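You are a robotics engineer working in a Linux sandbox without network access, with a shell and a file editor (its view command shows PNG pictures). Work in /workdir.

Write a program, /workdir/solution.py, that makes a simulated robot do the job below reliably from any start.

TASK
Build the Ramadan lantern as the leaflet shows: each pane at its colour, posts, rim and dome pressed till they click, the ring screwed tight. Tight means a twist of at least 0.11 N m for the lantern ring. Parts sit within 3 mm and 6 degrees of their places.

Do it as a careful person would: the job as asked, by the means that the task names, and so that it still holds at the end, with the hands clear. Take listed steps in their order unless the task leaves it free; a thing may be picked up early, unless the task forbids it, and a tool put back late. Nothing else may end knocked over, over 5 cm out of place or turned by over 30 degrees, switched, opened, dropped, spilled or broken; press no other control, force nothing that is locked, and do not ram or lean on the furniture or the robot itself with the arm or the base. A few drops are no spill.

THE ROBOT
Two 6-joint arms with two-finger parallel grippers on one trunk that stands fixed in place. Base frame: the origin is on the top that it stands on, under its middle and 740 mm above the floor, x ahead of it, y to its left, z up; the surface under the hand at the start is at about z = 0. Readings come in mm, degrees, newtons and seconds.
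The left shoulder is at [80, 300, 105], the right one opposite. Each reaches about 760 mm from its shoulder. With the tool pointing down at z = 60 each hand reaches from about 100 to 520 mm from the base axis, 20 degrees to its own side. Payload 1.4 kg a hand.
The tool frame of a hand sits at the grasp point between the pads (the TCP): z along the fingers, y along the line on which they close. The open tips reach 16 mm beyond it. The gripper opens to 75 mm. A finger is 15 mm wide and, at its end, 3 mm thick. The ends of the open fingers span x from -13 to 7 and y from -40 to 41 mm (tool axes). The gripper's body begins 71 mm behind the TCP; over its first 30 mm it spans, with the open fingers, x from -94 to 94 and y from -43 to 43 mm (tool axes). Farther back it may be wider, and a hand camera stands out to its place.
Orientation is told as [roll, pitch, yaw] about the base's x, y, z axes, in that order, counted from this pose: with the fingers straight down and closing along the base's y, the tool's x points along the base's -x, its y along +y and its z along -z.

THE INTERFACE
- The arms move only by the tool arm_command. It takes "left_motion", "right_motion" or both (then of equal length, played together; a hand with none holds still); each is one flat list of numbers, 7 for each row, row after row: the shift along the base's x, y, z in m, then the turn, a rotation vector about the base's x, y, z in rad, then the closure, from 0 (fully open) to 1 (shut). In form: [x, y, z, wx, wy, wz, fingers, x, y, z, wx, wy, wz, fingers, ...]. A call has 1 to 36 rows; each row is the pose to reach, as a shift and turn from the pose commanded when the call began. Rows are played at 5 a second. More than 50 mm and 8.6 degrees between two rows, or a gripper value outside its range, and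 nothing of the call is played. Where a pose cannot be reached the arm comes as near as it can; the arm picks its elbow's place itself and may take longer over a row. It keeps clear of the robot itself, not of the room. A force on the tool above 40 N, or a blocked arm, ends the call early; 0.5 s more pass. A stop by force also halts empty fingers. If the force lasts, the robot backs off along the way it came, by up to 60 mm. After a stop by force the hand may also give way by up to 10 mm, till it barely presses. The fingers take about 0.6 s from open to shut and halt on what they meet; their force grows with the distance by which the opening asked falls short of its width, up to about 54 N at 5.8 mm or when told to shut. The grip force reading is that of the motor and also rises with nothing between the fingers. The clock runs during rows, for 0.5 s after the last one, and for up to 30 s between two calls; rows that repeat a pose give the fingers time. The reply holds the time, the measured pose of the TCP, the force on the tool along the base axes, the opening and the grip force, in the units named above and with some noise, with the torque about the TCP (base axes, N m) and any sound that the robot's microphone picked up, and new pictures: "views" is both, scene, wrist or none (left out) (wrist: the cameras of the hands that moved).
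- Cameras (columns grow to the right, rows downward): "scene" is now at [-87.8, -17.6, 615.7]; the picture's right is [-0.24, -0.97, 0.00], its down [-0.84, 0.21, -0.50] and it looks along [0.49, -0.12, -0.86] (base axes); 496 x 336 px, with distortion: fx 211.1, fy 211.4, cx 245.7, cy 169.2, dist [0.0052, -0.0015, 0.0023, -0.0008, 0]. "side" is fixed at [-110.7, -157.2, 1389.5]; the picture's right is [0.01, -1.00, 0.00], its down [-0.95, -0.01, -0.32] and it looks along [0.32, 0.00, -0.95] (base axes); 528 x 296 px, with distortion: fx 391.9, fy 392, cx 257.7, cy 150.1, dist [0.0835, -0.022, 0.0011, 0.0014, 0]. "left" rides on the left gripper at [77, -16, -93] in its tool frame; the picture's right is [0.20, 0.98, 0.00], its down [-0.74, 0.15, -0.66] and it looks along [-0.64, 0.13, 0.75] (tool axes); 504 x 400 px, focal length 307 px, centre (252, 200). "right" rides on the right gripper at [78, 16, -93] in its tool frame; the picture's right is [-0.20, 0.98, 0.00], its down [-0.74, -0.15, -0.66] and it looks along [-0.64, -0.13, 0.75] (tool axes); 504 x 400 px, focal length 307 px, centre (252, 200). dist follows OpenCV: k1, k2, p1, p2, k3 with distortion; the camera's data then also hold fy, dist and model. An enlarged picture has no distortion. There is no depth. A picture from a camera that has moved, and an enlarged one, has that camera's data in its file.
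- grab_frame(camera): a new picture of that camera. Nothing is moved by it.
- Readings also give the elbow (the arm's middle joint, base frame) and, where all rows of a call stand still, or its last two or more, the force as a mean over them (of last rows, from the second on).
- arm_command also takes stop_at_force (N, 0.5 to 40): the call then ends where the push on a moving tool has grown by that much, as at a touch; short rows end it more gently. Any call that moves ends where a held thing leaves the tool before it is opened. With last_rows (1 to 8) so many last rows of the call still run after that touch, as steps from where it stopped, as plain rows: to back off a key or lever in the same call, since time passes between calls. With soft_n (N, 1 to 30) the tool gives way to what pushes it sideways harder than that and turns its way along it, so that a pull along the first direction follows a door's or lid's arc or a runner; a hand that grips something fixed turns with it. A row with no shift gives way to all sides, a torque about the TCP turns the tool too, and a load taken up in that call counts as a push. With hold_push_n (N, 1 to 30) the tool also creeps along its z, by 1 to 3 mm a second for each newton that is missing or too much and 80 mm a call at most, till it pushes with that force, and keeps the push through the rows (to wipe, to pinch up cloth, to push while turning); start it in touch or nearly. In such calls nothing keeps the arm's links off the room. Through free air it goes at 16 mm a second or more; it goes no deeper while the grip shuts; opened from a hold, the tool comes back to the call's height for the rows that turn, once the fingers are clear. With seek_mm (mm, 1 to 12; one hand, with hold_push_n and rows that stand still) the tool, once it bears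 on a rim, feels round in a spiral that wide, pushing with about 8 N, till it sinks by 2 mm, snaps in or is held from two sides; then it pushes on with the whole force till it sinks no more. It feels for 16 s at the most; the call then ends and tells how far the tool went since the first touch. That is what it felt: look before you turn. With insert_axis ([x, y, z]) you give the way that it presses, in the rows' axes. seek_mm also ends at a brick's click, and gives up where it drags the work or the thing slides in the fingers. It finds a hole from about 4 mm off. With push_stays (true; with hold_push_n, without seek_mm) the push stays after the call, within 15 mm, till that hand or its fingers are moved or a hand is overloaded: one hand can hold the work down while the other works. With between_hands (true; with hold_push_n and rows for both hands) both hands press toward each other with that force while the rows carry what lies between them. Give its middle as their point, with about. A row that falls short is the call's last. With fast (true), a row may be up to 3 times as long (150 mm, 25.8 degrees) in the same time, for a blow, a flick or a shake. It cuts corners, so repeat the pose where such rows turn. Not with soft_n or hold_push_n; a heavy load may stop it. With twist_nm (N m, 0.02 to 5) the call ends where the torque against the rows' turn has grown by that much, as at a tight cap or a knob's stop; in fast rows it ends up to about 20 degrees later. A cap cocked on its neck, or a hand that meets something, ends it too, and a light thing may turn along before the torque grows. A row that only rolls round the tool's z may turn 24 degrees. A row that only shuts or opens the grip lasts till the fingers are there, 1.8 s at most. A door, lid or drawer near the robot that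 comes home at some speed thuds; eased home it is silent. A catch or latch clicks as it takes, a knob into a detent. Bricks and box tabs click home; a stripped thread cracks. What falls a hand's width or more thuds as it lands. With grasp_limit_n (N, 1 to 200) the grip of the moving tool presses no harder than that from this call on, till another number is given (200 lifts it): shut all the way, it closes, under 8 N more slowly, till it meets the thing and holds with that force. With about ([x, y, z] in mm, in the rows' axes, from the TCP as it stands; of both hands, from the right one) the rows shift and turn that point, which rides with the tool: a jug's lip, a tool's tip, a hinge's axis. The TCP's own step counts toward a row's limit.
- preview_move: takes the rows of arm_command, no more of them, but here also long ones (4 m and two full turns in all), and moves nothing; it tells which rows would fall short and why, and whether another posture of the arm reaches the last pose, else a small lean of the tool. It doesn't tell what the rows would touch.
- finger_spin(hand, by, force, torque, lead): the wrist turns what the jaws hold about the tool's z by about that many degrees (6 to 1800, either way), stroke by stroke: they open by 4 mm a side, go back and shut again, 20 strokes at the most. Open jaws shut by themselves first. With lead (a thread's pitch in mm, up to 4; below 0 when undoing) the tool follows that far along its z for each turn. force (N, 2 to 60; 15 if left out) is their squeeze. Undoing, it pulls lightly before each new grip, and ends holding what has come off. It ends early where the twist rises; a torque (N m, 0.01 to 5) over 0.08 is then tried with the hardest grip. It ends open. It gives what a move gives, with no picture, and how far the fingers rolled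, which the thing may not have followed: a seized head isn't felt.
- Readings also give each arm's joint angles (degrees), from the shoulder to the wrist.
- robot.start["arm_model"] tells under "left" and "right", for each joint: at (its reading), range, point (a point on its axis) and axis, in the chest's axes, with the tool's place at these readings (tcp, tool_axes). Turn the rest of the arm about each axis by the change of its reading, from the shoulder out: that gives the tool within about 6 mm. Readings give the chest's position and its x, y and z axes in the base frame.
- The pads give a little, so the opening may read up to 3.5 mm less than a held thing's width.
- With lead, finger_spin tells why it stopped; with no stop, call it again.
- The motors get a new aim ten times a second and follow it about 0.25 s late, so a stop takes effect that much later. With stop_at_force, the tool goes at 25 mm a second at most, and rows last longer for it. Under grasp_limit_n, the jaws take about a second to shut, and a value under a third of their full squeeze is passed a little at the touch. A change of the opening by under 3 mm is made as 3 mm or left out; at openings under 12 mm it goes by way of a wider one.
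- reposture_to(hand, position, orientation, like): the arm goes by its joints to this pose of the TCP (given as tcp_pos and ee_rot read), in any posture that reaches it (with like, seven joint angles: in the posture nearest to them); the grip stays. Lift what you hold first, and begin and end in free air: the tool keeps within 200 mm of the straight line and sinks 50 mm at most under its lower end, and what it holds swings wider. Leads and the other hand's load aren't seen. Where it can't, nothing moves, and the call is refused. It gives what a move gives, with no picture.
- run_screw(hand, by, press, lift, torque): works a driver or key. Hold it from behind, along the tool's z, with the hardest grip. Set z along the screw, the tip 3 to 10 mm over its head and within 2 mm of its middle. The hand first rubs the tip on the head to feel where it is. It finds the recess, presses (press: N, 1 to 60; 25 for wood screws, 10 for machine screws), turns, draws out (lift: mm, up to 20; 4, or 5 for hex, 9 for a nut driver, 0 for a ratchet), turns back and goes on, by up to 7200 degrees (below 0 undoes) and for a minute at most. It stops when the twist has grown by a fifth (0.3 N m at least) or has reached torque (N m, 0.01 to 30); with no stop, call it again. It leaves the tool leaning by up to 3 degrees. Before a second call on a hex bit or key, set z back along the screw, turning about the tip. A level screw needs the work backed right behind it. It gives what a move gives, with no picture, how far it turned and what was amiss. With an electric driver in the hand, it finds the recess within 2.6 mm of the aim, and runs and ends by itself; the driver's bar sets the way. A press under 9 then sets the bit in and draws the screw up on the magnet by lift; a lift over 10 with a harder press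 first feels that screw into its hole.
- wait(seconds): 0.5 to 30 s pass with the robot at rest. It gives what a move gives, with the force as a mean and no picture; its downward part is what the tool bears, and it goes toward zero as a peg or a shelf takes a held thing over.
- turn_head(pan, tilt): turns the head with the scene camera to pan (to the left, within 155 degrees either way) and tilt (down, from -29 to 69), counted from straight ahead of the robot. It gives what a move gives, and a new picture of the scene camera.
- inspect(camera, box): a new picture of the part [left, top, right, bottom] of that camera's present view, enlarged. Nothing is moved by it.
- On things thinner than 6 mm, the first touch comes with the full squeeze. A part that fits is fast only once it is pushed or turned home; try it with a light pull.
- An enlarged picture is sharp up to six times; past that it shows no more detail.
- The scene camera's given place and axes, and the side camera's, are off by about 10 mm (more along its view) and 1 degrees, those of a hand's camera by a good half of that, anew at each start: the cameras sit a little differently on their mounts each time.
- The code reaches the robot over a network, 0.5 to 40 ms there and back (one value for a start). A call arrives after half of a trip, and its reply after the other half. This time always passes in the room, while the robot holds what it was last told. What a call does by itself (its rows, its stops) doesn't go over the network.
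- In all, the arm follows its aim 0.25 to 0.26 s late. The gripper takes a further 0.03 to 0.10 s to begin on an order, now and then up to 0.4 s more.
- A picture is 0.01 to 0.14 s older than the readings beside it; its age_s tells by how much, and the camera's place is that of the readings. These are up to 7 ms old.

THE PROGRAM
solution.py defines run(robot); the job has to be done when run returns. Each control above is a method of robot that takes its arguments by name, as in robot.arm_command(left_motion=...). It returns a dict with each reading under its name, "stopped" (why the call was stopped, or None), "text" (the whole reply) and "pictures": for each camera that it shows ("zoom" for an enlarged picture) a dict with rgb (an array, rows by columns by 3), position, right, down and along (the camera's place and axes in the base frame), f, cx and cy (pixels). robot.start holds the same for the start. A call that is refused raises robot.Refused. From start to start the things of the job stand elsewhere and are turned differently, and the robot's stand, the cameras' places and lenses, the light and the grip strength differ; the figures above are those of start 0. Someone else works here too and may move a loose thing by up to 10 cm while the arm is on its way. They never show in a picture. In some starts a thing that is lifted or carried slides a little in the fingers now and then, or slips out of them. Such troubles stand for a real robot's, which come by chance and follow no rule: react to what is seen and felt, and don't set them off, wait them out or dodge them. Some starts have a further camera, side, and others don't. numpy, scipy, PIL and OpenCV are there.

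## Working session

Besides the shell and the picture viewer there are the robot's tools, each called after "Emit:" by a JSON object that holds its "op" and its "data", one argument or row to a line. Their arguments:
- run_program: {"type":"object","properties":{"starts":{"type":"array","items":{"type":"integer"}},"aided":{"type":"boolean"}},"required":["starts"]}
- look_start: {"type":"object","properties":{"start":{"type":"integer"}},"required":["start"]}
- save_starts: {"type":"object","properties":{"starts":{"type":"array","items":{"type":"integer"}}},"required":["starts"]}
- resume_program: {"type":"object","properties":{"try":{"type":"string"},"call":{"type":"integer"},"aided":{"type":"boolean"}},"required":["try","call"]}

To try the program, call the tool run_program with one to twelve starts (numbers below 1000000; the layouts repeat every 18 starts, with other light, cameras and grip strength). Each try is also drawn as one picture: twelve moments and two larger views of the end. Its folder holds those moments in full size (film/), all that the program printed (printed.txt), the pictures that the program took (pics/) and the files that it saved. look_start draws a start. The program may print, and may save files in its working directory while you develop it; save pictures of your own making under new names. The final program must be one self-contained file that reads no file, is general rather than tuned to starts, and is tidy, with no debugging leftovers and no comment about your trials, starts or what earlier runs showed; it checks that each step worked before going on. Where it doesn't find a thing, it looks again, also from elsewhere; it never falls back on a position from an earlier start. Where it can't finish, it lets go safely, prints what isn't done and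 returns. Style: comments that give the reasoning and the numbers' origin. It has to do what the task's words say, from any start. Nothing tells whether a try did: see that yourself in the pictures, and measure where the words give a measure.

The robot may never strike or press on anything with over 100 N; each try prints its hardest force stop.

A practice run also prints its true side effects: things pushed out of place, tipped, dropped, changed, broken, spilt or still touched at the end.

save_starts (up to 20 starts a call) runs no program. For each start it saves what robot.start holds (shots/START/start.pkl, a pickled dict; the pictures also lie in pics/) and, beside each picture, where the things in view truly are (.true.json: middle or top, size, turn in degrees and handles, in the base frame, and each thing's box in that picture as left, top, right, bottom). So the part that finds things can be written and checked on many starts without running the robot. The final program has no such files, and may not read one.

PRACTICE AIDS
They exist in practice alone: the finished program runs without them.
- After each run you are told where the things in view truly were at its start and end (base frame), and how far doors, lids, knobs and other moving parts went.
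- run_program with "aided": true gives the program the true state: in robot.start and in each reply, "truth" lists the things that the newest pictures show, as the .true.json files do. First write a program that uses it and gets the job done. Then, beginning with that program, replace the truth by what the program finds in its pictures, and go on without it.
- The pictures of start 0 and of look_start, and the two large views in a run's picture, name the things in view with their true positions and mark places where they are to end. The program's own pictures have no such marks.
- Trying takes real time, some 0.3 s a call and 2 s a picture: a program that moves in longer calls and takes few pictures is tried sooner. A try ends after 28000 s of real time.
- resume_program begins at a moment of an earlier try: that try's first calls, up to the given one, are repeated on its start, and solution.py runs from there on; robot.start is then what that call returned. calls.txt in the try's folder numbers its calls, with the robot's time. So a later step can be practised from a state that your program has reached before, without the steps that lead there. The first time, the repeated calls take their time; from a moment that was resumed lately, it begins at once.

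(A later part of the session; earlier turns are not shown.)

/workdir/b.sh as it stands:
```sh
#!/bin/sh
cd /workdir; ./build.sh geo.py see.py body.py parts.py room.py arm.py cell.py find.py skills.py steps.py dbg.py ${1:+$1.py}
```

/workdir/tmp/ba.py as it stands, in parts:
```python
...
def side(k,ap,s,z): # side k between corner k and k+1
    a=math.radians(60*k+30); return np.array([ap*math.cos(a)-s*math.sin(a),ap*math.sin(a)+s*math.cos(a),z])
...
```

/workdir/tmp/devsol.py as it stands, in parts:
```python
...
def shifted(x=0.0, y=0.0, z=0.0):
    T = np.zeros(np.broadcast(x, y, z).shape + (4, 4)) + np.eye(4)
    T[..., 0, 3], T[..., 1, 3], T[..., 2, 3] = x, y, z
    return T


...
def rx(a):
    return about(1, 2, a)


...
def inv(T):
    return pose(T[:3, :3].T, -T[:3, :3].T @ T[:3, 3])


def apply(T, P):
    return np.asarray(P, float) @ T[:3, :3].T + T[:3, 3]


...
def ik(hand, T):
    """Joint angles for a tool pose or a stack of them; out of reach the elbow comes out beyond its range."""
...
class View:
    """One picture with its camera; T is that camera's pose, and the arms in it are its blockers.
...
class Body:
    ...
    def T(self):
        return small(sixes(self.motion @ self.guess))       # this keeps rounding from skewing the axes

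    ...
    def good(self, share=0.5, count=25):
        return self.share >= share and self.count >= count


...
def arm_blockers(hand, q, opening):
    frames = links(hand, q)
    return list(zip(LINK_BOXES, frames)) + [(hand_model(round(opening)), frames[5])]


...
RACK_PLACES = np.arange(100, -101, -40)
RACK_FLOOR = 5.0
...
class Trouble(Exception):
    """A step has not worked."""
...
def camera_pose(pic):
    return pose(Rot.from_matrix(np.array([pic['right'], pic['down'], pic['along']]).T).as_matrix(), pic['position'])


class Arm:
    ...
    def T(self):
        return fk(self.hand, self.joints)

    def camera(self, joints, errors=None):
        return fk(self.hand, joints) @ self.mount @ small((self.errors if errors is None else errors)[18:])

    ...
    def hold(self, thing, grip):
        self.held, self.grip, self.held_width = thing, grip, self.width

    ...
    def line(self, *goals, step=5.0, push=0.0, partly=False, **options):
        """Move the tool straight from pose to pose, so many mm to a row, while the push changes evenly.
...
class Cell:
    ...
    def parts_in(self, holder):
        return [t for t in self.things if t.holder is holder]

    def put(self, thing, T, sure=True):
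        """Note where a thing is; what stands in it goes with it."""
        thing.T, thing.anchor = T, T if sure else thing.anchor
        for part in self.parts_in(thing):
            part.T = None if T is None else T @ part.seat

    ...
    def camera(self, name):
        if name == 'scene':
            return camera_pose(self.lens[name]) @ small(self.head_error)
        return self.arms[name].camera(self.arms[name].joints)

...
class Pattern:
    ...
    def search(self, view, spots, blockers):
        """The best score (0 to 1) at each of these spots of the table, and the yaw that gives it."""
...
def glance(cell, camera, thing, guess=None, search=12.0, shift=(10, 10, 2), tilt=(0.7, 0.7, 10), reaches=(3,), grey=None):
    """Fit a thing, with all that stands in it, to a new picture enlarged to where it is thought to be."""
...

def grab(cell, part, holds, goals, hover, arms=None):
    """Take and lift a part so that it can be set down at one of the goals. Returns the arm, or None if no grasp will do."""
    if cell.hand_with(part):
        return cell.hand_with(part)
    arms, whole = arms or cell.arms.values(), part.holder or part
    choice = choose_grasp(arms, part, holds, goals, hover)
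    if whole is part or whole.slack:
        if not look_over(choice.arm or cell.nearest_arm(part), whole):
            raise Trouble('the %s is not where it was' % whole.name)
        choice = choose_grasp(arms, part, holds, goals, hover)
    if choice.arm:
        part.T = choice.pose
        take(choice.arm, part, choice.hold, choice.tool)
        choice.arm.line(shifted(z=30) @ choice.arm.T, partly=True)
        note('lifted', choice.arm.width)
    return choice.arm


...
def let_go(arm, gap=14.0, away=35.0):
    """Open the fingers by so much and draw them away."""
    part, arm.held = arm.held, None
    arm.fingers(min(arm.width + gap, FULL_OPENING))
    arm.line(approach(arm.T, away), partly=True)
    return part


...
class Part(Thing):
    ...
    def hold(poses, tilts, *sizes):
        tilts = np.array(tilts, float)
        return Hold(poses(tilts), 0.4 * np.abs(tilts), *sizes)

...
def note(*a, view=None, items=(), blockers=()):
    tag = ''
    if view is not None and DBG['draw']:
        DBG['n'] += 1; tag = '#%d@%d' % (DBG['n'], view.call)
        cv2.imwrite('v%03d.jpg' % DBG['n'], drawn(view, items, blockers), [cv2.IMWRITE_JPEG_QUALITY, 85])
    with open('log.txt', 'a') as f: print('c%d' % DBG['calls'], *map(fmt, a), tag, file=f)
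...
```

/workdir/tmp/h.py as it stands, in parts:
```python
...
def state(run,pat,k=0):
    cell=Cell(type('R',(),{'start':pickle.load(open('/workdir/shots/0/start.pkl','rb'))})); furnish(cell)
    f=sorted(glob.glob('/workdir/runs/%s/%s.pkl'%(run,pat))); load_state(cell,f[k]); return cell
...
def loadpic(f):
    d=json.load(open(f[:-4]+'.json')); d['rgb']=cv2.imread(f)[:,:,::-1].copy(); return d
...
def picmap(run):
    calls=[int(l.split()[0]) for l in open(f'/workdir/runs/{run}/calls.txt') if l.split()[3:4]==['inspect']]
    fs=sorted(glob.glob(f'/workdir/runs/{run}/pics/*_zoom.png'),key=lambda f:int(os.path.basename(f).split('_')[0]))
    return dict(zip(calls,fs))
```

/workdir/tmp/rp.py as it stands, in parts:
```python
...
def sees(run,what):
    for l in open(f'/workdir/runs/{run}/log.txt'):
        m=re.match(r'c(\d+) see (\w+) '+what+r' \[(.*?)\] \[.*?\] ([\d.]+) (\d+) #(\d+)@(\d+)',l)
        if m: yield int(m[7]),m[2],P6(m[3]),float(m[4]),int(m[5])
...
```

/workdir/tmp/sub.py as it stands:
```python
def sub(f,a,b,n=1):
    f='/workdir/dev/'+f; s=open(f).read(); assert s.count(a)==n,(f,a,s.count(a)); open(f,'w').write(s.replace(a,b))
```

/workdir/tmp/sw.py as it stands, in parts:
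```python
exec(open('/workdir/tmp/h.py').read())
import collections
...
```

View /workdir/tmp/m1120.png

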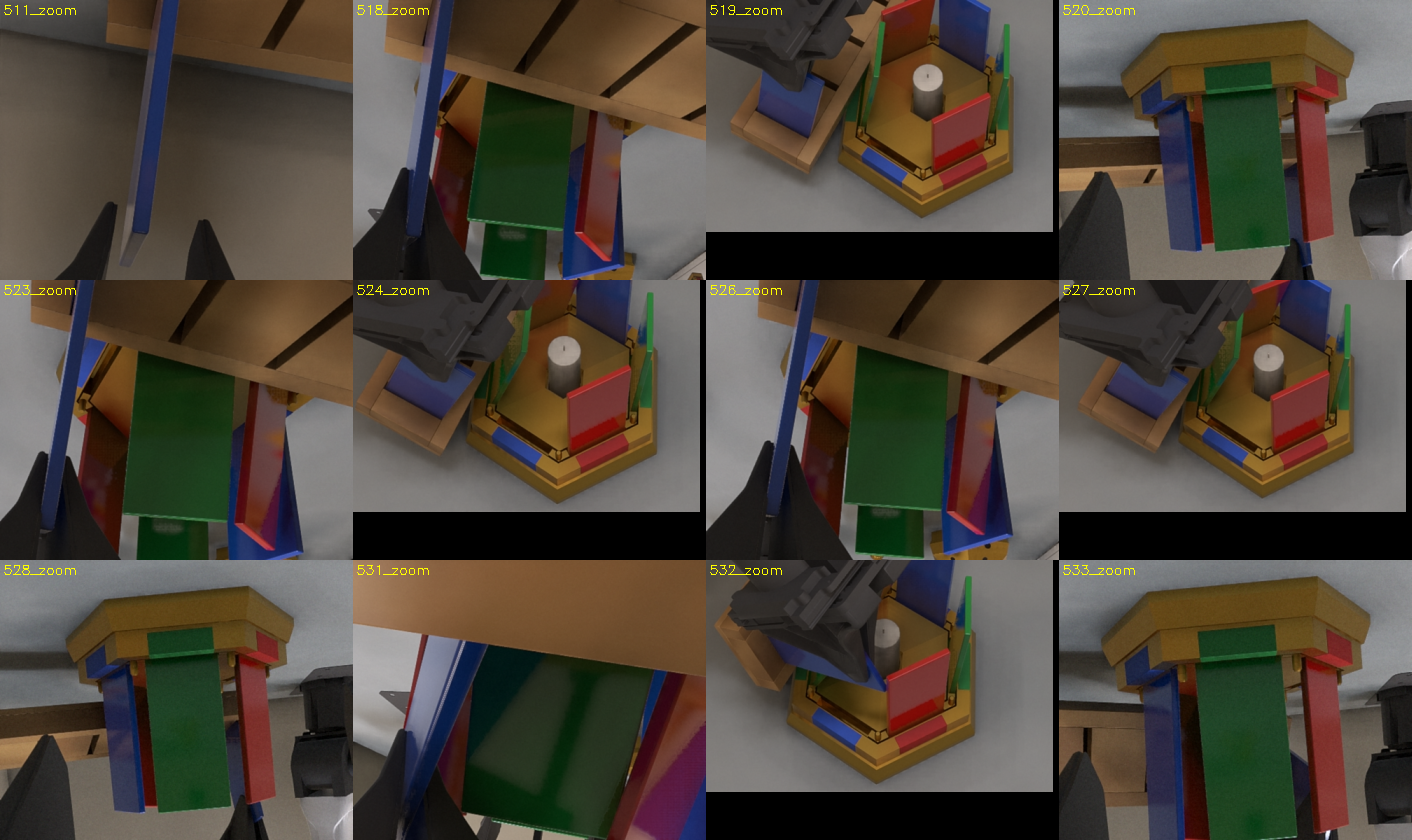

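```bash
cd /workdir; for d in runs/064_*; do stat -c '%y' $d/calls.txt | cut -c12-19; done | tr '\n' ' '; echo; sed -n 92,120p dev/find.py; grep -n "RACK" dev/parts.py; grep -n "^def fit(" -A22 dev/see.py; grep -n "^class Body" -A32 dev/see.py; grep -n "^def others" -A6 dev/*.py
```

```text
00:00:00 00:00:00 00:00:00 00:00:00 00:00:00 00:00:00 00:00:00 00:00:00 00:00:00 00:00:00 00:00:00 00:00:00 
    view = cell.look(camera, apply(guess, np.vstack([q.points for q in model])), search + 6, grey=grey)
    tilt = tilt * np.array([1, 1, 0.01 if thing.round and abs(guess[2, 2]) > 0.9 else 1])
    # The long sides of a loose post fit wherever it is taken to end, so several places along it are tried.
    stands = thing.holder or guess[2, 2] > 0.9 and guess[2, 3] < 15
    slides = (0, -8, 8, -16, 16, -24, 24) if thing.model is POST and not stands else (0,)
    found = max((fit([view], model, guess @ shifted(z=slide), shift, tilt, search, pose(p=guess[:3, 3]), blockers, reach)
                 for reach in reaches for slide in slides), key=lambda body: body.count)
    found.view = view
    note('see', camera, thing.name, found.T, sixes(inv(guess) @ found.T), found.share, found.count, view=view, items=[(model, found.T)], blockers=blockers)
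    return found


def turn_round(thing, found):
    """A lying post or candle fits its outline either way round; but from its top a pin or wick stands out, dark in blue light.

    If that shows on 3 mm more at what was taken for the foot, the thing's pose is turned end for end. Tells whether it was."""
    def spike(T):
        axis = apply(T, block((0,), (0,), top + np.arange(-8, 9)))
        across = np.array([-3.5, -1, -0.5, 0, 0.5, 1, 3.5])[:, None] * unit(np.cross(T[:3, 2], axis[0] - view.o))
        uv = view.project(axis[:, None] + across)
        blue = np.log(sample(view.rgb, uv)[..., 2] + 3.0)
        dip, bare = blue[:, [0, -1]].min(1) - blue[:, 1:-1].min(1), sample(view.map('pale'), uv[:, [0, -1]]).prod(1)
        return np.sum(ramp(dip, 0.1, 0.3) * bare * view.inside(uv[:, 3]) * ~hidden(view.o, axis, view.blockers))

    view, top = found.view, thing.points[:, 2].max()
    flip = shifted(z=top) @ rx(180)
    wrong = thing.round and abs(found.T[2, 2]) < 0.5 and spike(found.T @ flip) > spike(found.T) + 3
    if wrong:
        note('turned round', thing.name)
12:RACK_PLACES = np.arange(100, -101, -40)
13:RACK_FLOOR = 5.0
70:PANE_RACK = [Piece('wood', block((-32, 32), (-116.5, 116.5), (0, 22)))]
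71:POST_RACK = [Piece('wood', block((-23.7, 23.7), (-118, 118), (0, 27.7)))]
354:def fit(views, model, guess, shift=10.0, tilt=3.0, search=0.0, frame=None, blockers=(), reach=3.0):
355-    body = Body(model, guess, shift, tilt, frame, blockers)
356-    fit_together([(view, body, None) for view in views], search, reach)
357-    return body
358-
359-
266:class Body:
267-    """A model whose pose T is to be fitted to pictures.
268-
269-    shift (mm) and tilt (degrees) tell how far the guess may be off, along and about the axes of frame. After the
270-    fit, shown tells how many of its outline points were in sight, count and share how many of them lie on true
271-    edges, one_sided whether that is just one straight edge, and cov how sure the pose is."""
272-
273-    def __init__(self, model, guess, shift, tilt, frame=None, blockers=()):
274-        self.model, self.guess, self.blockers = model, guess, blockers
275-        self.frame = guess if frame is None else frame
276-        self.sigma = np.concatenate([np.broadcast_to(shift, 3), np.radians(np.broadcast_to(tilt, 3))])
277-        self.middle = np.vstack([q.points for q in model]).mean(0)
278-        self.x, self.shown, self.count, self.share, self.one_sided, self.cov = np.zeros(6), 0, 0, 0.0, False, None
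279-
280-    @property
281-    def motion(self):
282-        return self.frame @ pose(turn(self.x[3:]), self.x[:3]) @ inv(self.frame)
283-
284-    @property
285-    def T(self):
286-        return small(sixes(self.motion @ self.guess))       # this keeps rounding from skewing the axes
287-
288-    def begin_at(self, T):
289-        """Start the fit from this pose, while the guess stays what the result is drawn to."""
290-        self.x = sixes(inv(self.frame) @ T @ inv(self.guess) @ self.frame) * np.r_[1, 1, 1, np.radians([1, 1, 1])]
291-        return self
292-
293-    def rates(self, points, directions):
294-        """How far each of the six freedoms carries these points along these directions."""
295-        d = directions @ self.frame[:3, :3]
296-        return np.c_[d, np.cross(apply(inv(self.frame), points) - self.x[:3], d)]
297-
298-    def good(self, share=0.5, count=25):
dev/find.py:83:def others(cell, *things):
dev/find.py-84-    """What may stand in the way of a look at these things."""
dev/find.py-85-    return [(t.model, t.T) for t in cell.things if t.T is not None and t not in things and t.lumps[0].colour]
dev/find.py-86-
dev/find.py-87-
dev/find.py-88-def glance(cell, camera, thing, guess=None, search=12.0, shift=(10, 10, 2), tilt=(0.7, 0.7, 10), reaches=(3,), grey=None):
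dev/find.py-89-    """Fit a thing, with all that stands in it, to a new picture enlarged to where it is thought to be."""
```

```bash
cd /workdir; python3 - <<'E'
exec(open('tmp/sub.py').read())
sub('skills.py','''def grab(cell, part, holds, goals, hover, arms=None):''','''def has_come_up(arm, rack, seat, rise):
    """Whether the rack is no longer seen on the table, but so many mm higher at this seat, perhaps drooping to one side."""
    if glance(arm.cell, arm.hand, rack, None, 8, (4, 4, 2), (0.7, 0.7, 2)).share > 0.35:
        return False
    poses = shifted(z=rise) @ rack.T @ seat @ rx([0, -4, 4, -8, 8]) @ inv(seat)
    return any(glance(arm.cell, arm.hand, rack, T, 6, 3, 2).good(0.6) for T in poses)


def lift(arm):
    """Lift the part just taken. A light rack may jam on it and come along; then both go down again."""
    (holder, seat), start = arm.held.taken_from, arm.T
    arm.line(shifted(z=30) @ start, partly=True)
    note('lifted', arm.width)
    if holder in arm.cell.racks and has_come_up(arm, holder, seat, (arm.T - start)[2, 3]):
        arm.line(start, step=3, touching=True)
        raise Trouble('the %s has come up with the %s' % (holder.name, let_go(arm).name))


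def grab(cell, part, holds, goals, hover, arms=None):''')
sub('skills.py','''        choice.arm.line(shifted(z=30) @ choice.arm.T, partly=True)
        note('lifted', choice.arm.width)
''','''        lift(choice.arm)
''')
E
./b.sh >/dev/null; cp solution.py tmp/devsol.py; cp tmp/final_B.py solution.py; sed -n 298,300p dev/see.py; sed -n 88,92p dev/find.py
cat > tmp/rk.py <<'E'
exec(open('/workdir/tmp/h.py').read())
import re
def views(run):
    L=open(f'/workdir/runs/{run}/log.txt').read().split('\n'); snaps=sorted(glob.glob(f'/workdir/runs/{run}/s*_*.pkl'))
    for i,l in enumerate(L):
        w=l.split()
        if len(w)>3 and w[1]=='grasp' and ('pane' in w[2:4] or w[2]=='post') and 'rack' not in w[2:4]:
            hand='left' if 'left' in w[3:5] else 'right'
            sees=[x for x in L[i+1:i+8] if x.split()[1:2]==['see']][:2]
            if len(sees)<2: continue
            calls=[int(re.search(r'@(\d+)',x).group(1)) for x in sees]
            ms=[f for f in sorted(glob.glob(f'/workdir/runs/{run}/m*.pkl')) if int(os.path.basename(f)[1:5])>calls[1]]
            yield hand,calls,ms[0]
for run in sys.argv[1:]:
    pm=picmap(run)
    for hand,calls,m in views(run):
        cell=state(run,os.path.basename(m)[:-4]); arm=cell.arms[hand]; part=arm.held
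        if not part: continue
        rack=cell.racks[part.step is set_post]; arm.held=None; out=[]
        for c,mode in ((calls[0],'neg'),(calls[1],'pos')):
            pic=loadpic(pm[c]); arm.q=ik(hand,camera_pose(pic)@inv(arm.mount)); arm.width=part.hold.opening
            v=View(pic,cell.camera(hand),arm_blockers(hand,arm.joints,arm.width)[-1:]); cell.look=lambda *a,**k:v
            y=min(RACK_PLACES,key=lambda y:abs(apply(inv(rack.T),apply(arm.T,(0,0,30)))[1]-y)); seat=shifted(0,y,RACK_FLOOR)
            T0=rack.T; part.T=T0@seat
            if mode=='pos': cell.put(rack,shifted(z=-26)@T0)
            a=glance(cell,hand,rack,None,8,(4,4,2),(0.7,0.7,2))
            b=[glance(cell,hand,rack,T,6,3,2) for T in shifted(z=26)@rack.T@seat@rx([0,-4,4,-8,8])@inv(seat)]
            bb=max(b,key=lambda f:f.share*(f.count>=25))
            out.append('%s stay %.2f/%d come %.2f/%d %s'%(mode,a.share,a.shown,bb.share,bb.count,a.share<=0.35 and any(f.good(0.6) for f in b)))
            cell.put(rack,T0)
        print(run[-4:],rack.name[:4],len(cell.parts_in(rack)),' | '.join(out),flush=True)
E
export OMP_NUM_THREADS=1 OPENBLAS_NUM_THREADS=1; (timeout 100 python3 tmp/rk.py 061_start1084 061_start1090 > tmp/r1.txt 2>&1 & timeout 100 python3 tmp/rk.py 061_start1087 061_start1093 > tmp/r2.txt 2>&1; wait); cat tmp/r1.txt tmp/r2.txt | cut -c1-120
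```

```text
    def good(self, share=0.5, count=25):
        return self.share >= share and self.count >= count

def glance(cell, camera, thing, guess=None, search=12.0, shift=(10, 10, 2), tilt=(0.7, 0.7, 10), reaches=(3,), grey=None):
    """Fit a thing, with all that stands in it, to a new picture enlarged to where it is thought to be."""
    guess = thing.T if guess is None else guess
    model, blockers = cell.whole(thing), others(cell, thing, *cell.parts_in(thing))
    view = cell.look(camera, apply(guess, np.vstack([q.points for q in model])), search + 6, grey=grey)
1084 pane 5 neg stay 0.80/225 come 0.47/103 False | pos stay 0.44/230 come 0.78/198 False
1084 pane 4 neg stay 0.86/218 come 0.50/103 False | pos stay 0.51/240 come 0.89/228 False
1084 pane 3 neg stay 0.93/90 come 0.40/33 False | pos stay 0.42/111 come 0.92/125 False
1084 pane 2 neg stay 1.00/68 come 0.17/17 False | pos stay 0.53/103 come 1.00/99 False
1084 pane 1 neg stay 1.00/60 come 0.00/0 False | pos stay 0.57/90 come 1.00/91 False
1084 pane 0 neg stay 0.98/59 come 0.04/3 False | pos stay 0.05/59 come 1.00/74 True
1084 post 5 neg stay 0.91/203 come 0.58/132 False | pos stay 0.43/184 come 0.94/191 False
1084 post 4 neg stay 0.99/239 come 0.55/145 False | pos stay 0.38/190 come 0.99/194 False
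1084 post 3 neg stay 0.99/209 come 0.50/111 False | pos stay 0.42/196 come 0.99/199 False
1084 post 2 neg stay 0.98/114 come 0.98/113 False | pos stay 0.68/225 come 0.98/226 False
1084 post 1 neg stay 0.98/131 come 0.96/127 False | pos stay 0.40/173 come 0.94/175 False
1084 post 0 neg stay 0.92/86 come 0.97/84 False | pos stay 0.34/79 come 0.96/94 True
1090 pane 5 neg stay 0.82/292 come 0.81/236 False | pos stay 0.46/278 come 0.86/251 False
1090 pane 4 neg stay 0.96/138 come 0.96/132 False | pos stay 0.38/121 come 0.97/143 False
1090 pane 3 neg stay 0.75/271 come 0.75/202 False | pos stay 0.34/238 come 0.73/206 True
1090 pane 2 neg stay 0.77/138 come 0.80/110 False | pos stay 0.50/107 come 0.80/110 False
1090 pane 1 neg stay 0.97/119 come 0.93/105 False | pos stay 0.46/159 come 1.00/125 False
1090 pane 0 neg stay 1.00/128 come 1.00/128 False | pos stay 0.05/88 come 1.00/103 True
1090 post 5 neg stay 0.82/214 come 0.55/129 False | pos stay 0.35/184 come 0.92/186 True
1090 post 4 neg stay 0.89/277 come 0.60/146 False | pos stay 0.43/262 come 0.98/237 False
1090 post 3 neg stay 0.96/182 come 0.34/70 False | pos stay 0.37/186 come 0.95/198 False
1090 post 2 neg stay 0.96/181 come 0.37/67 False | pos stay 0.89/200 come 0.94/190 False
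1090 post 1 neg stay 0.95/183 come 0.38/79 False | pos stay 0.38/184 come 0.95/194 False
1090 post 0 neg stay 0.98/82 come 0.30/27 False | pos stay 0.56/79 come 0.99/88 False
1087 pane 5 neg stay 0.79/303 come 0.56/146 False | pos stay 0.51/293 come 0.84/253 False
1087 pane 4 neg stay 0.75/257 come 0.65/174 False | pos stay 0.45/249 come 0.77/209 False
1087 pane 3 neg stay 0.75/210 come 0.70/152 False | pos stay 0.38/178 come 0.83/171 False
1087 pane 2 neg stay 1.00/82 come 1.00/81 False | pos stay 0.34/77 come 1.00/101 True
1087 pane 1 neg stay 0.89/91 come 0.41/35 False | pos stay 0.30/101 come 0.98/84 True
1087 pane 0 neg stay 1.00/92 come 1.00/93 False | pos stay 0.18/96 come 1.00/111 True
1087 post 5 neg stay 0.94/189 come 0.51/105 False | pos stay 0.42/184 come 0.90/183 False
1087 post 4 neg stay 0.98/188 come 0.39/75 False | pos stay 0.39/188 come 0.99/195 False
1087 post 3 neg stay 0.99/200 come 0.45/93 False | pos stay 0.38/182 come 0.99/191 False
1087 post 2 neg stay 1.00/185 come 0.42/101 False | pos stay 0.97/241 come 0.99/239 False
1087 post 1 neg stay 0.99/202 come 0.38/73 False | pos stay 0.38/191 come 1.00/218 False
1087 post 0 neg stay 0.86/86 come 0.39/47 False | pos stay 0.31/80 come 0.95/96 True
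1093 pane 5 neg stay 0.81/252 come 0.75/197 False | pos stay 0.46/235 come 0.82/225 False
1093 pane 4 neg stay 0.83/249 come 0.45/109 False | pos stay 0.41/230 come 0.87/233 False
1093 pane 3 neg stay 0.84/175 come 0.57/109 False | pos stay 0.48/159 come 0.82/148 False
1093 pane 2 neg stay 0.99/135 come 0.99/133 False | pos stay 0.29/124 come 1.00/130 True
1093 pane 1 neg stay 0.99/128 come 0.28/32 False | pos stay 0.23/115 come 1.00/109 True
1093 pane 0 neg stay 1.00/77 come 0.38/31 False | pos stay 0.40/80 come 1.00/83 False
1093 post 5 neg stay 0.98/161 come 0.57/98 False | pos stay 0.45/170 come 0.98/172 False
1093 post 4 neg stay 0.98/184 come 0.41/78 False | pos stay 0.52/188 come 0.98/181 False
1093 post 3 neg stay 0.98/178 come 0.39/71 False | pos stay 0.49/180 come 0.98/177 False
1093 post 2 neg stay 0.99/197 come 0.36/64 False | pos stay 0.45/185 come 0.99/193 False
1093 post 1 neg stay 0.98/198 come 0.38/73 False | pos stay 0.39/197 come 0.98/196 False
1093 post 0 neg stay 0.97/73 come 0.18/16 False | pos stay 0.45/74 come 0.99/85 False
```

```bash
cd /workdir; md5sum solution.py tmp/final_B.py; grep -n "has_come_up" -n dev/*.py; cat tmp/rk.py; cat b.sh
```

```text
d3a4337c3fa2b59ac05c091613413834  solution.py
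d3a4337c3fa2b59ac05c091613413834  tmp/final_B.py
dev/skills.py:130:def has_come_up(arm, rack, seat, rise):
dev/skills.py:143:    if holder in arm.cell.racks and has_come_up(arm, holder, seat, (arm.T - start)[2, 3]):
exec(open('/workdir/tmp/h.py').read())
import re
def views(run):
    L=open(f'/workdir/runs/{run}/log.txt').read().split('\n'); snaps=sorted(glob.glob(f'/workdir/runs/{run}/s*_*.pkl'))
    for i,l in enumerate(L):
        w=l.split()
        if len(w)>3 and w[1]=='grasp' and ('pane' in w[2:4] or w[2]=='post') and 'rack' not in w[2:4]:
            hand='left' if 'left' in w[3:5] else 'right'
            sees=[x for x in L[i+1:i+8] if x.split()[1:2]==['see']][:2]
            if len(sees)<2: continue
            calls=[int(re.search(r'@(\d+)',x).group(1)) for x in sees]
            ms=[f for f in sorted(glob.glob(f'/workdir/runs/{run}/m*.pkl')) if int(os.path.basename(f)[1:5])>calls[1]]
            yield hand,calls,ms[0]
for run in sys.argv[1:]:
    pm=picmap(run)
    for hand,calls,m in views(run):
        cell=state(run,os.path.basename(m)[:-4]); arm=cell.arms[hand]; part=arm.held
        if not part: continue
        rack=cell.racks[part.step is set_post]; arm.held=None; out=[]
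        for c,mode in ((calls[0],'neg'),(calls[1],'pos')):
            pic=loadpic(pm[c]); arm.q=ik(hand,camera_pose(pic)@inv(arm.mount)); arm.width=part.hold.opening
            v=View(pic,cell.camera(hand),arm_blockers(hand,arm.joints,arm.width)[-1:]); cell.look=lambda *a,**k:v
            y=min(RACK_PLACES,key=lambda y:abs(apply(inv(rack.T),apply(arm.T,(0,0,30)))[1]-y)); seat=shifted(0,y,RACK_FLOOR)
            T0=rack.T; part.T=T0@seat
            if mode=='pos': cell.put(rack,shifted(z=-26)@T0)
            a=glance(cell,hand,rack,None,8,(4,4,2),(0.7,0.7,2))
            b=[glance(cell,hand,rack,T,6,3,2) for T in shifted(z=26)@rack.T@seat@rx([0,-4,4,-8,8])@inv(seat)]
            bb=max(b,key=lambda f:f.share*(f.count>=25))
            out.append('%s stay %.2f/%d come %.2f/%d %s'%(mode,a.share,a.shown,bb.share,bb.count,a.share<=0.35 and any(f.good(0.6) for f in b)))
            cell.put(rack,T0)
        print(run[-4:],rack.name[:4],len(cell.parts_in(rack)),' | '.join(out),flush=True)
#!/bin/sh
cd /workdir; ./build.sh geo.py see.py body.py parts.py room.py arm.py cell.py find.py skills.py steps.py dbg.py ${1:+$1.py}
```

```bash
cd /workdir; awk '/^def has_come_up/,/^def grab/' dev/skills.py; awk '/^def grab/,/^def [a-z_]*\(/' dev/skills.py | head -5; grep -n "^def " dev/skills.py
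```

```text
def has_come_up(arm, rack, seat, rise):
    """Whether the rack is no longer seen on the table, but so many mm higher at this seat, perhaps drooping to one side."""
    if glance(arm.cell, arm.hand, rack, None, 8, (4, 4, 2), (0.7, 0.7, 2)).share > 0.35:
        return False
    poses = shifted(z=rise) @ rack.T @ seat @ rx([0, -4, 4, -8, 8]) @ inv(seat)
    return any(glance(arm.cell, arm.hand, rack, T, 6, 3, 2).good(0.6) for T in poses)


def lift(arm):
    """Lift the part just taken. A light rack may jam on it and come along; then both go down again."""
    (holder, seat), start = arm.held.taken_from, arm.T
    arm.line(shifted(z=30) @ start, partly=True)
    note('lifted', arm.width)
    if holder in arm.cell.racks and has_come_up(arm, holder, seat, (arm.T - start)[2, 3]):
        arm.line(start, step=3, touching=True)
        raise Trouble('the %s has come up with the %s' % (holder.name, let_go(arm).name))


def grab(cell, part, holds, goals, hover, arms=None):
def grab(cell, part, holds, goals, hover, arms=None):
17:def held_at(point, tilt, pad=(2, 0, 8)):
22:def on_axis(height, tilts, inset=4.0):
27:def ease(arm, poses, opening, ignore):
41:def approach(T, distance):
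49:def ease_at(arm, poses, opening, ignore, height=30.0):
61:def choose_grasp(arms, part, holds, goals, hover):
77:def take(arm, part, hold, grasp, **doubt):
112:def see_lean(arm):
130:def has_come_up(arm, rack, seat, rise):
138:def lift(arm):
148:def grab(cell, part, holds, goals, hover, arms=None):
165:def pass_on(giver, goals, hover):
197:def easiest(arm, goals, hover):
207:def let_go(arm, gap=14.0, away=35.0):
217:def lantern_body(cell, without=None):
229:def facing(camera, target):
233:def watch(arm, target, head_will_do=True):
256:def measure(arm, part, search=0.0):
308:def tool_for(arm, place):
313:def offset(arm, place):
318:def see_held(arm, search=0.0):
324:def bring(arm, place):
333:def hover(arm, place, point=(0, 0, 0)):
349:def pecks(arm, entry, point=(0, 0, 0), depth=4.5, likely=1.5):
374:def downward(arm, force, point=(0, 0, 0)):
379:def press(arm, seat, forces, point=(0, 0, 0)):
403:def lower(arm, seat, beyond):
410:def check_seat(arm, part, search=0.0):
426:def confirm(arm, part):
433:def leave(arm, gap):
```

```bash
cd /workdir; sed -n 1,232p dev/skills.py; grep -n "def glance" -A32 dev/*.py | head -90
```

```text
# ---------------------------------------------------------------- taking a thing

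FINGERTIPS = (4, 0, TIP)        # the spot of a leaning hand that bears on what is under it


class Hold:
    """Ways to take a thing: tool poses on it, what each costs, the opening to come with and its width there.

    bear is how far below the grasp to aim where the fingertips are to rest on a shoulder of the part, and
    lead is the length of the straight way up to the grasp."""

    def __init__(self, poses, costs, opening, width, bear=0.0, lead=40.0):
        self.poses, self.costs = poses.reshape(-1, 4, 4), np.broadcast_to(costs, poses.shape[:-2]).ravel()
        self.opening, self.width, self.bear, self.lead = opening, width, bear, lead


def held_at(point, tilt, pad=(2, 0, 8)):
    """Tool poses that point along a part's x, tilted so far, and have this point of it on this spot of the pads."""
    return shifted(*point) @ ry(-np.asarray(tilt, float)) @ DOWN @ shifted(*-np.array(pad, float))


def on_axis(height, tilts, inset=4.0):
    """Grasps on a round part with the fingertips' low corners at about this height, and its axis so far in from them."""
    return held_at((0, 0, height + inset * np.tan(np.radians(tilts))), tilts, (7 - inset, 0, TIP))


def ease(arm, poses, opening, ignore):
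    """How comfortably the empty arm takes each of these tool poses: joint range to spare plus room.

    Other things being equal, the wrist is best left unrolled, and the arm away from where it has balked."""
    postures = ik(arm.hand, poses)
    spare = arm.margin(postures)
    score = np.full(spare.shape, -np.inf)
    if np.any(spare > 2):
        room = clearance(arm, postures[spare > 2], opening, ignore, loaded=False, alone=True, enough=12.0)
        score[spare > 2] = np.where(room > 0, np.minimum(spare[spare > 2], 14) + room, -np.inf)
    balks = np.sum(np.linalg.norm(postures[..., None, :] - arm.balked, axis=-1) < 15, -1)
    return score - 0.03 * np.abs(postures[..., 5]) - 10 * balks


def approach(T, distance):
    """The tool pose so far before a grasp: between straight up and straight back along the fingers."""
    away = np.asarray(Z - 0.6 * T[..., :3, 2])
    out = np.array(T)
    out[..., :3, 3] += distance * away / np.linalg.norm(away, axis=-1, keepdims=True)
    return out


def ease_at(arm, poses, opening, ignore, height=30.0):
    """The same for a whole visit to each of these grasps: coming up to it, and moving straight up or down there."""
    score = ease(arm, poses, opening, ignore)
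    for others_too in (approach(poses, 40), shifted(z=height) @ poses):
        open_yet = np.isfinite(score)
        score[open_yet] = np.minimum(score[open_yet], ease(arm, others_too[open_yet], opening, ignore))
    return score


Grasp = collections.namedtuple('Grasp', 'score arm hold tool pose', defaults=[None] * 4)


def choose_grasp(arms, part, holds, goals, hover):
    """The way to take a part with which both taking it and setting it down at one of the goals (if any) are easiest.

    It names the arm (None if no grasp will do), the hold, the tool's pose on the part and the part's pose, turned to suit."""
    best = Grasp(-np.inf)
    for arm, hold in itertools.product(arms, holds):
        score = ease_at(arm, (part.T @ part.alike)[:, None] @ hold.poses, hold.opening, [part]) - hold.costs
        usable = np.isfinite(score).any(0)
        if usable.any() and goals is not None:
            score[:, usable] += ease_at(arm, goals[:, None] @ hold.poses[usable], hold.opening, [part], hover).max(0)
        i, j = np.unravel_index(np.argmax(score), score.shape)
        if score[i, j] > best.score:
            best = Grasp(score[i, j], arm, hold, hold.poses[j], part.T @ part.alike[i])
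    return best


def take(arm, part, hold, grasp, **doubt):
    """Come up to a part, looking at it on the way, and close on it."""
    # A part in a holder is held to its place but may lean; on the table it is the other way round.
    doubt = {'shift': (4, 4, 2), 'tilt': (2, 2, 3)} if part.holder else doubt
    note('grasp', part.name, arm.hand, grasp, ik(arm.hand, part.T @ grasp))
    arm.closure = 1 - hold.opening / FULL_OPENING
    arm.travel(approach(part.T @ grasp, hold.lead))
    if not see(arm, part, search=14, **doubt):
        raise Trouble('the %s is not where it was' % part.name)
    part.maybe_upset = True
    arm.line(approach(part.T @ grasp, 14))
    see(arm, part, search=0, **doubt)
    if hold.bear:
        arm.settle(shifted(z=9) @ part.T @ grasp, (2, 0, TIP))
        arm.line(shifted(z=-hold.bear) @ part.T @ grasp, step=3, touching=True)
    else:
        arm.settle(part.T @ grasp, (2, 0, 8), 1.5, 2)
    off = sixes(inv(arm.T) @ part.T @ grasp)
    note('at grasp', off)
    lean = math.degrees(math.asin(grasp[2, 1])) * part.round
    askew = abs(lean) > 1 and arm.other.station is PARKED       # then a hard grip would prise the part against the table
    arm.fingers(0, gently=askew)
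    note('closed', arm.width, DBG['last'][arm.hand + '_gripper_force'])
    if not max(hold.width - 5.0, 1.0) < arm.width < hold.width + 2.5 + 0.3 * abs(lean):
        arm.fingers(max(hold.opening, arm.width + 6))       # they may have closed on a thicker piece of it
        arm.line(approach(arm.T, hold.lead))
        raise Trouble('the fingers missed the %s' % part.name)
    part.taken_from = (part.holder, part.seat)
    part.holder, part.seat, part.clicked, arm.manner, arm.planned = None, None, False, hold, grasp
    # The pads have centred the part between them and turned it flat against them.
    arm.hold(part, small(off * [1, 0, 1, 0, 1, 0]) @ inv(grasp))
    if askew:
        see_lean(arm)


def see_lean(arm):
    """Lift a round part that was taken askew, grip it hard, and see how far the pads have turned it flat."""
    part = arm.held
    with contextlib.suppress(Stopped):      # the fingers close in as it turns, which the robot may take for its loss
        arm.line(shifted(z=8) @ arm.T)
    arm.fingers(0)
    if arm.width < 0.4 * arm.held_width:
        raise Trouble('the %s has slipped out of the fingers' % part.name)
    view, pads = arm.cell.look(arm.hand, apply(part.T, part.points), 22), arm.T @ shifted(2, 0, 8)
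    flat = np.cross(part.T[:3, 2], unit(part.T[:3, 2] - pads[:3, 1] * (part.T[:3, 2] @ pads[:3, 1])))
    fits = [fit([view], part.model, pose(turn(share * flat), pads[:3, 3]) @ shifted(*-pads[:3, 3]) @ part.T,
                1.5, 2.5, 3, pads, others(arm.cell, part)) for share in (1.0, 0.66, 0.33, 0.0)]
    found = max(fits, key=lambda body: body.share * body.count)
    note('lean', [(round(b.share, 2), b.count) for b in fits], found.T, view=view, items=[(part.model, found.T)])
    part.T = found.T
    arm.hold(part, inv(arm.T) @ part.T)


def has_come_up(arm, rack, seat, rise):
    """Whether the rack is no longer seen on the table, but so many mm higher at this seat, perhaps drooping to one side."""
    if glance(arm.cell, arm.hand, rack, None, 8, (4, 4, 2), (0.7, 0.7, 2)).share > 0.35:
        return False
    poses = shifted(z=rise) @ rack.T @ seat @ rx([0, -4, 4, -8, 8]) @ inv(seat)
    return any(glance(arm.cell, arm.hand, rack, T, 6, 3, 2).good(0.6) for T in poses)


def lift(arm):
    """Lift the part just taken. A light rack may jam on it and come along; then both go down again."""
    (holder, seat), start = arm.held.taken_from, arm.T
    arm.line(shifted(z=30) @ start, partly=True)
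    note('lifted', arm.width)
    if holder in arm.cell.racks and has_come_up(arm, holder, seat, (arm.T - start)[2, 3]):
        arm.line(start, step=3, touching=True)
        raise Trouble('the %s has come up with the %s' % (holder.name, let_go(arm).name))


def grab(cell, part, holds, goals, hover, arms=None):
    """Take and lift a part so that it can be set down at one of the goals. Returns the arm, or None if no grasp will do."""
    if cell.hand_with(part):
        return cell.hand_with(part)
    arms, whole = arms or cell.arms.values(), part.holder or part
    choice = choose_grasp(arms, part, holds, goals, hover)
    if whole is part or whole.slack:
        if not look_over(choice.arm or cell.nearest_arm(part), whole):
            raise Trouble('the %s is not where it was' % whole.name)
        choice = choose_grasp(arms, part, holds, goals, hover)
    if choice.arm:
        part.T = choice.pose
        take(choice.arm, part, choice.hold, choice.tool)
        lift(choice.arm)
    return choice.arm


def pass_on(giver, goals, hover):
    """Hold a part upright in the air, where the other hand takes it in the usual way. Returns that hand's arm."""
    def choice_at(posture):
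        giver.station, giver.held, part.T = posture, None, fk(giver.hand, posture) @ giver.grip
        return choose_grasp([taker], part, [part.hold], goals, hover)

    part, taker, chance = giver.held, giver.other, np.random.default_rng(0)
    taker.park()
    poses = shifted(*chance.uniform((170, -250, 90), (400, 250, 240), (2000, 3)).T) @ rz(chance.uniform(0, 360, 2000))
    postures = ik(giver.hand, poses @ inv(giver.grip))
    postures = postures[giver.margin(postures) > 12]
    postures = postures[clearance(giver, postures) > 20][:40] if len(postures) else postures
    try:
        best = max(postures, key=lambda posture: choice_at(posture).score, default=None)
        if best is None or not choice_at(best).arm:
            part.poor_giver = giver
            raise Trouble('the %s cannot be passed to the other hand' % part.name)
        giver.held = part
        giver.travel(best, parking=True)
        choice = choice_at(giver.joints)
        if not choice.arm:
            raise Trouble('the other hand cannot get at the %s' % part.name)
        part.T = choice.pose
        take(taker, part, choice.hold, choice.tool, shift=6, tilt=(3, 3, 3))
    finally:
        giver.station, giver.held = PARKED, None if taker.held else part
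    giver.fingers(giver.width + 16)
    giver.line(giver.T @ shifted(z=-40))
    giver.park()
    return taker


def easiest(arm, goals, hover):
    """Of the poses that would all do for the held part, the one that the arm reaches best."""
    # Where room is scarce, a grasp that is a millimetre off may seem to lack it; then the planned one decides.
    for grasp, opening in ((inv(arm.grip), arm.width + 10), (arm.planned, arm.manner.opening)):
        score = ease_at(arm, goals @ grasp, opening, [arm.held], hover)
        if np.isfinite(score).any():
            return np.argmax(score)
    raise Trouble('the %s cannot be brought to its place as it is held' % arm.held.name)


def let_go(arm, gap=14.0, away=35.0):
    """Open the fingers by so much and draw them away."""
    part, arm.held = arm.held, None
    arm.fingers(min(arm.width + gap, FULL_OPENING))
    arm.line(approach(arm.T, away), partly=True)
    return part


# ---------------------------------------------------------------- bringing a part into the lantern

def lantern_body(cell, without=None):
    """The base with what is built into it. Panes and candle stand loosely, so nothing is measured by them."""
    model, parts = list(cell.base.model), [part for part in cell.parts_in(cell.base) if part is not without]
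    for part in parts:
        for q in part.model:
            colour = 'gold' if q.colour == 'brass' else q.colour
            model.append(Piece(colour, q.points, q.normal, q.rough or colour in COLOURS + ('wax', 'white')).placed(part.seat))
    # Were each fit drawn to the last one, what the pictures leave open would drift from look to look.
    body = Body(model, level(cell.base.anchor), (3, 3, 2), (0.6, 0.6, 1.2), blockers=others(cell, cell.base, *parts))
    return body.begin_at(cell.base.T)


def facing(camera, target):
    return angle(target - camera[:3, 3], camera[:3, :3] @ (0, -0.2, 1)) < 25


dev/find.py:88:def glance(cell, camera, thing, guess=None, search=12.0, shift=(10, 10, 2), tilt=(0.7, 0.7, 10), reaches=(3,), grey=None):
dev/find.py-89-    """Fit a thing, with all that stands in it, to a new picture enlarged to where it is thought to be."""
dev/find.py-90-    guess = thing.T if guess is None else guess
dev/find.py-91-    model, blockers = cell.whole(thing), others(cell, thing, *cell.parts_in(thing))
dev/find.py-92-    view = cell.look(camera, apply(guess, np.vstack([q.points for q in model])), search + 6, grey=grey)
dev/find.py-93-    tilt = tilt * np.array([1, 1, 0.01 if thing.round and abs(guess[2, 2]) > 0.9 else 1])
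dev/find.py-94-    # The long sides of a loose post fit wherever it is taken to end, so several places along it are tried.
dev/find.py-95-    stands = thing.holder or guess[2, 2] > 0.9 and guess[2, 3] < 15
dev/find.py-96-    slides = (0, -8, 8, -16, 16, -24, 24) if thing.model is POST and not stands else (0,)
dev/find.py-97-    found = max((fit([view], model, guess @ shifted(z=slide), shift, tilt, search, pose(p=guess[:3, 3]), blockers, reach)
dev/find.py-98-                 for reach in reaches for slide in slides), key=lambda body: body.count)
dev/find.py-99-    found.view = view
dev/find.py-100-    note('see', camera, thing.name, found.T, sixes(inv(guess) @ found.T), found.share, found.count, view=view, items=[(model, found.T)], blockers=blockers)
dev/find.py-101-    return found
dev/find.py-102-
dev/find.py-103-
dev/find.py-104-def turn_round(thing, found):
dev/find.py-105-    """A lying post or candle fits its outline either way round; but from its top a pin or wick stands out, dark in blue light.
dev/find.py-106-
dev/find.py-107-    If that shows on 3 mm more at what was taken for the foot, the thing's pose is turned end for end. Tells whether it was."""
dev/find.py-108-    def spike(T):
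dev/find.py-109-        axis = apply(T, block((0,), (0,), top + np.arange(-8, 9)))
dev/find.py-110-        across = np.array([-3.5, -1, -0.5, 0, 0.5, 1, 3.5])[:, None] * unit(np.cross(T[:3, 2], axis[0] - view.o))
dev/find.py-111-        uv = view.project(axis[:, None] + across)
dev/find.py-112-        blue = np.log(sample(view.rgb, uv)[..., 2] + 3.0)
dev/find.py-113-        dip, bare = blue[:, [0, -1]].min(1) - blue[:, 1:-1].min(1), sample(view.map('pale'), uv[:, [0, -1]]).prod(1)
dev/find.py-114-        return np.sum(ramp(dip, 0.1, 0.3) * bare * view.inside(uv[:, 3]) * ~hidden(view.o, axis, view.blockers))
dev/find.py-115-
dev/find.py-116-    view, top = found.view, thing.points[:, 2].max()
dev/find.py-117-    flip = shifted(z=top) @ rx(180)
dev/find.py-118-    wrong = thing.round and abs(found.T[2, 2]) < 0.5 and spike(found.T @ flip) > spike(found.T) + 3
dev/find.py-119-    if wrong:
dev/find.py-120-        note('turned round', thing.name)
```

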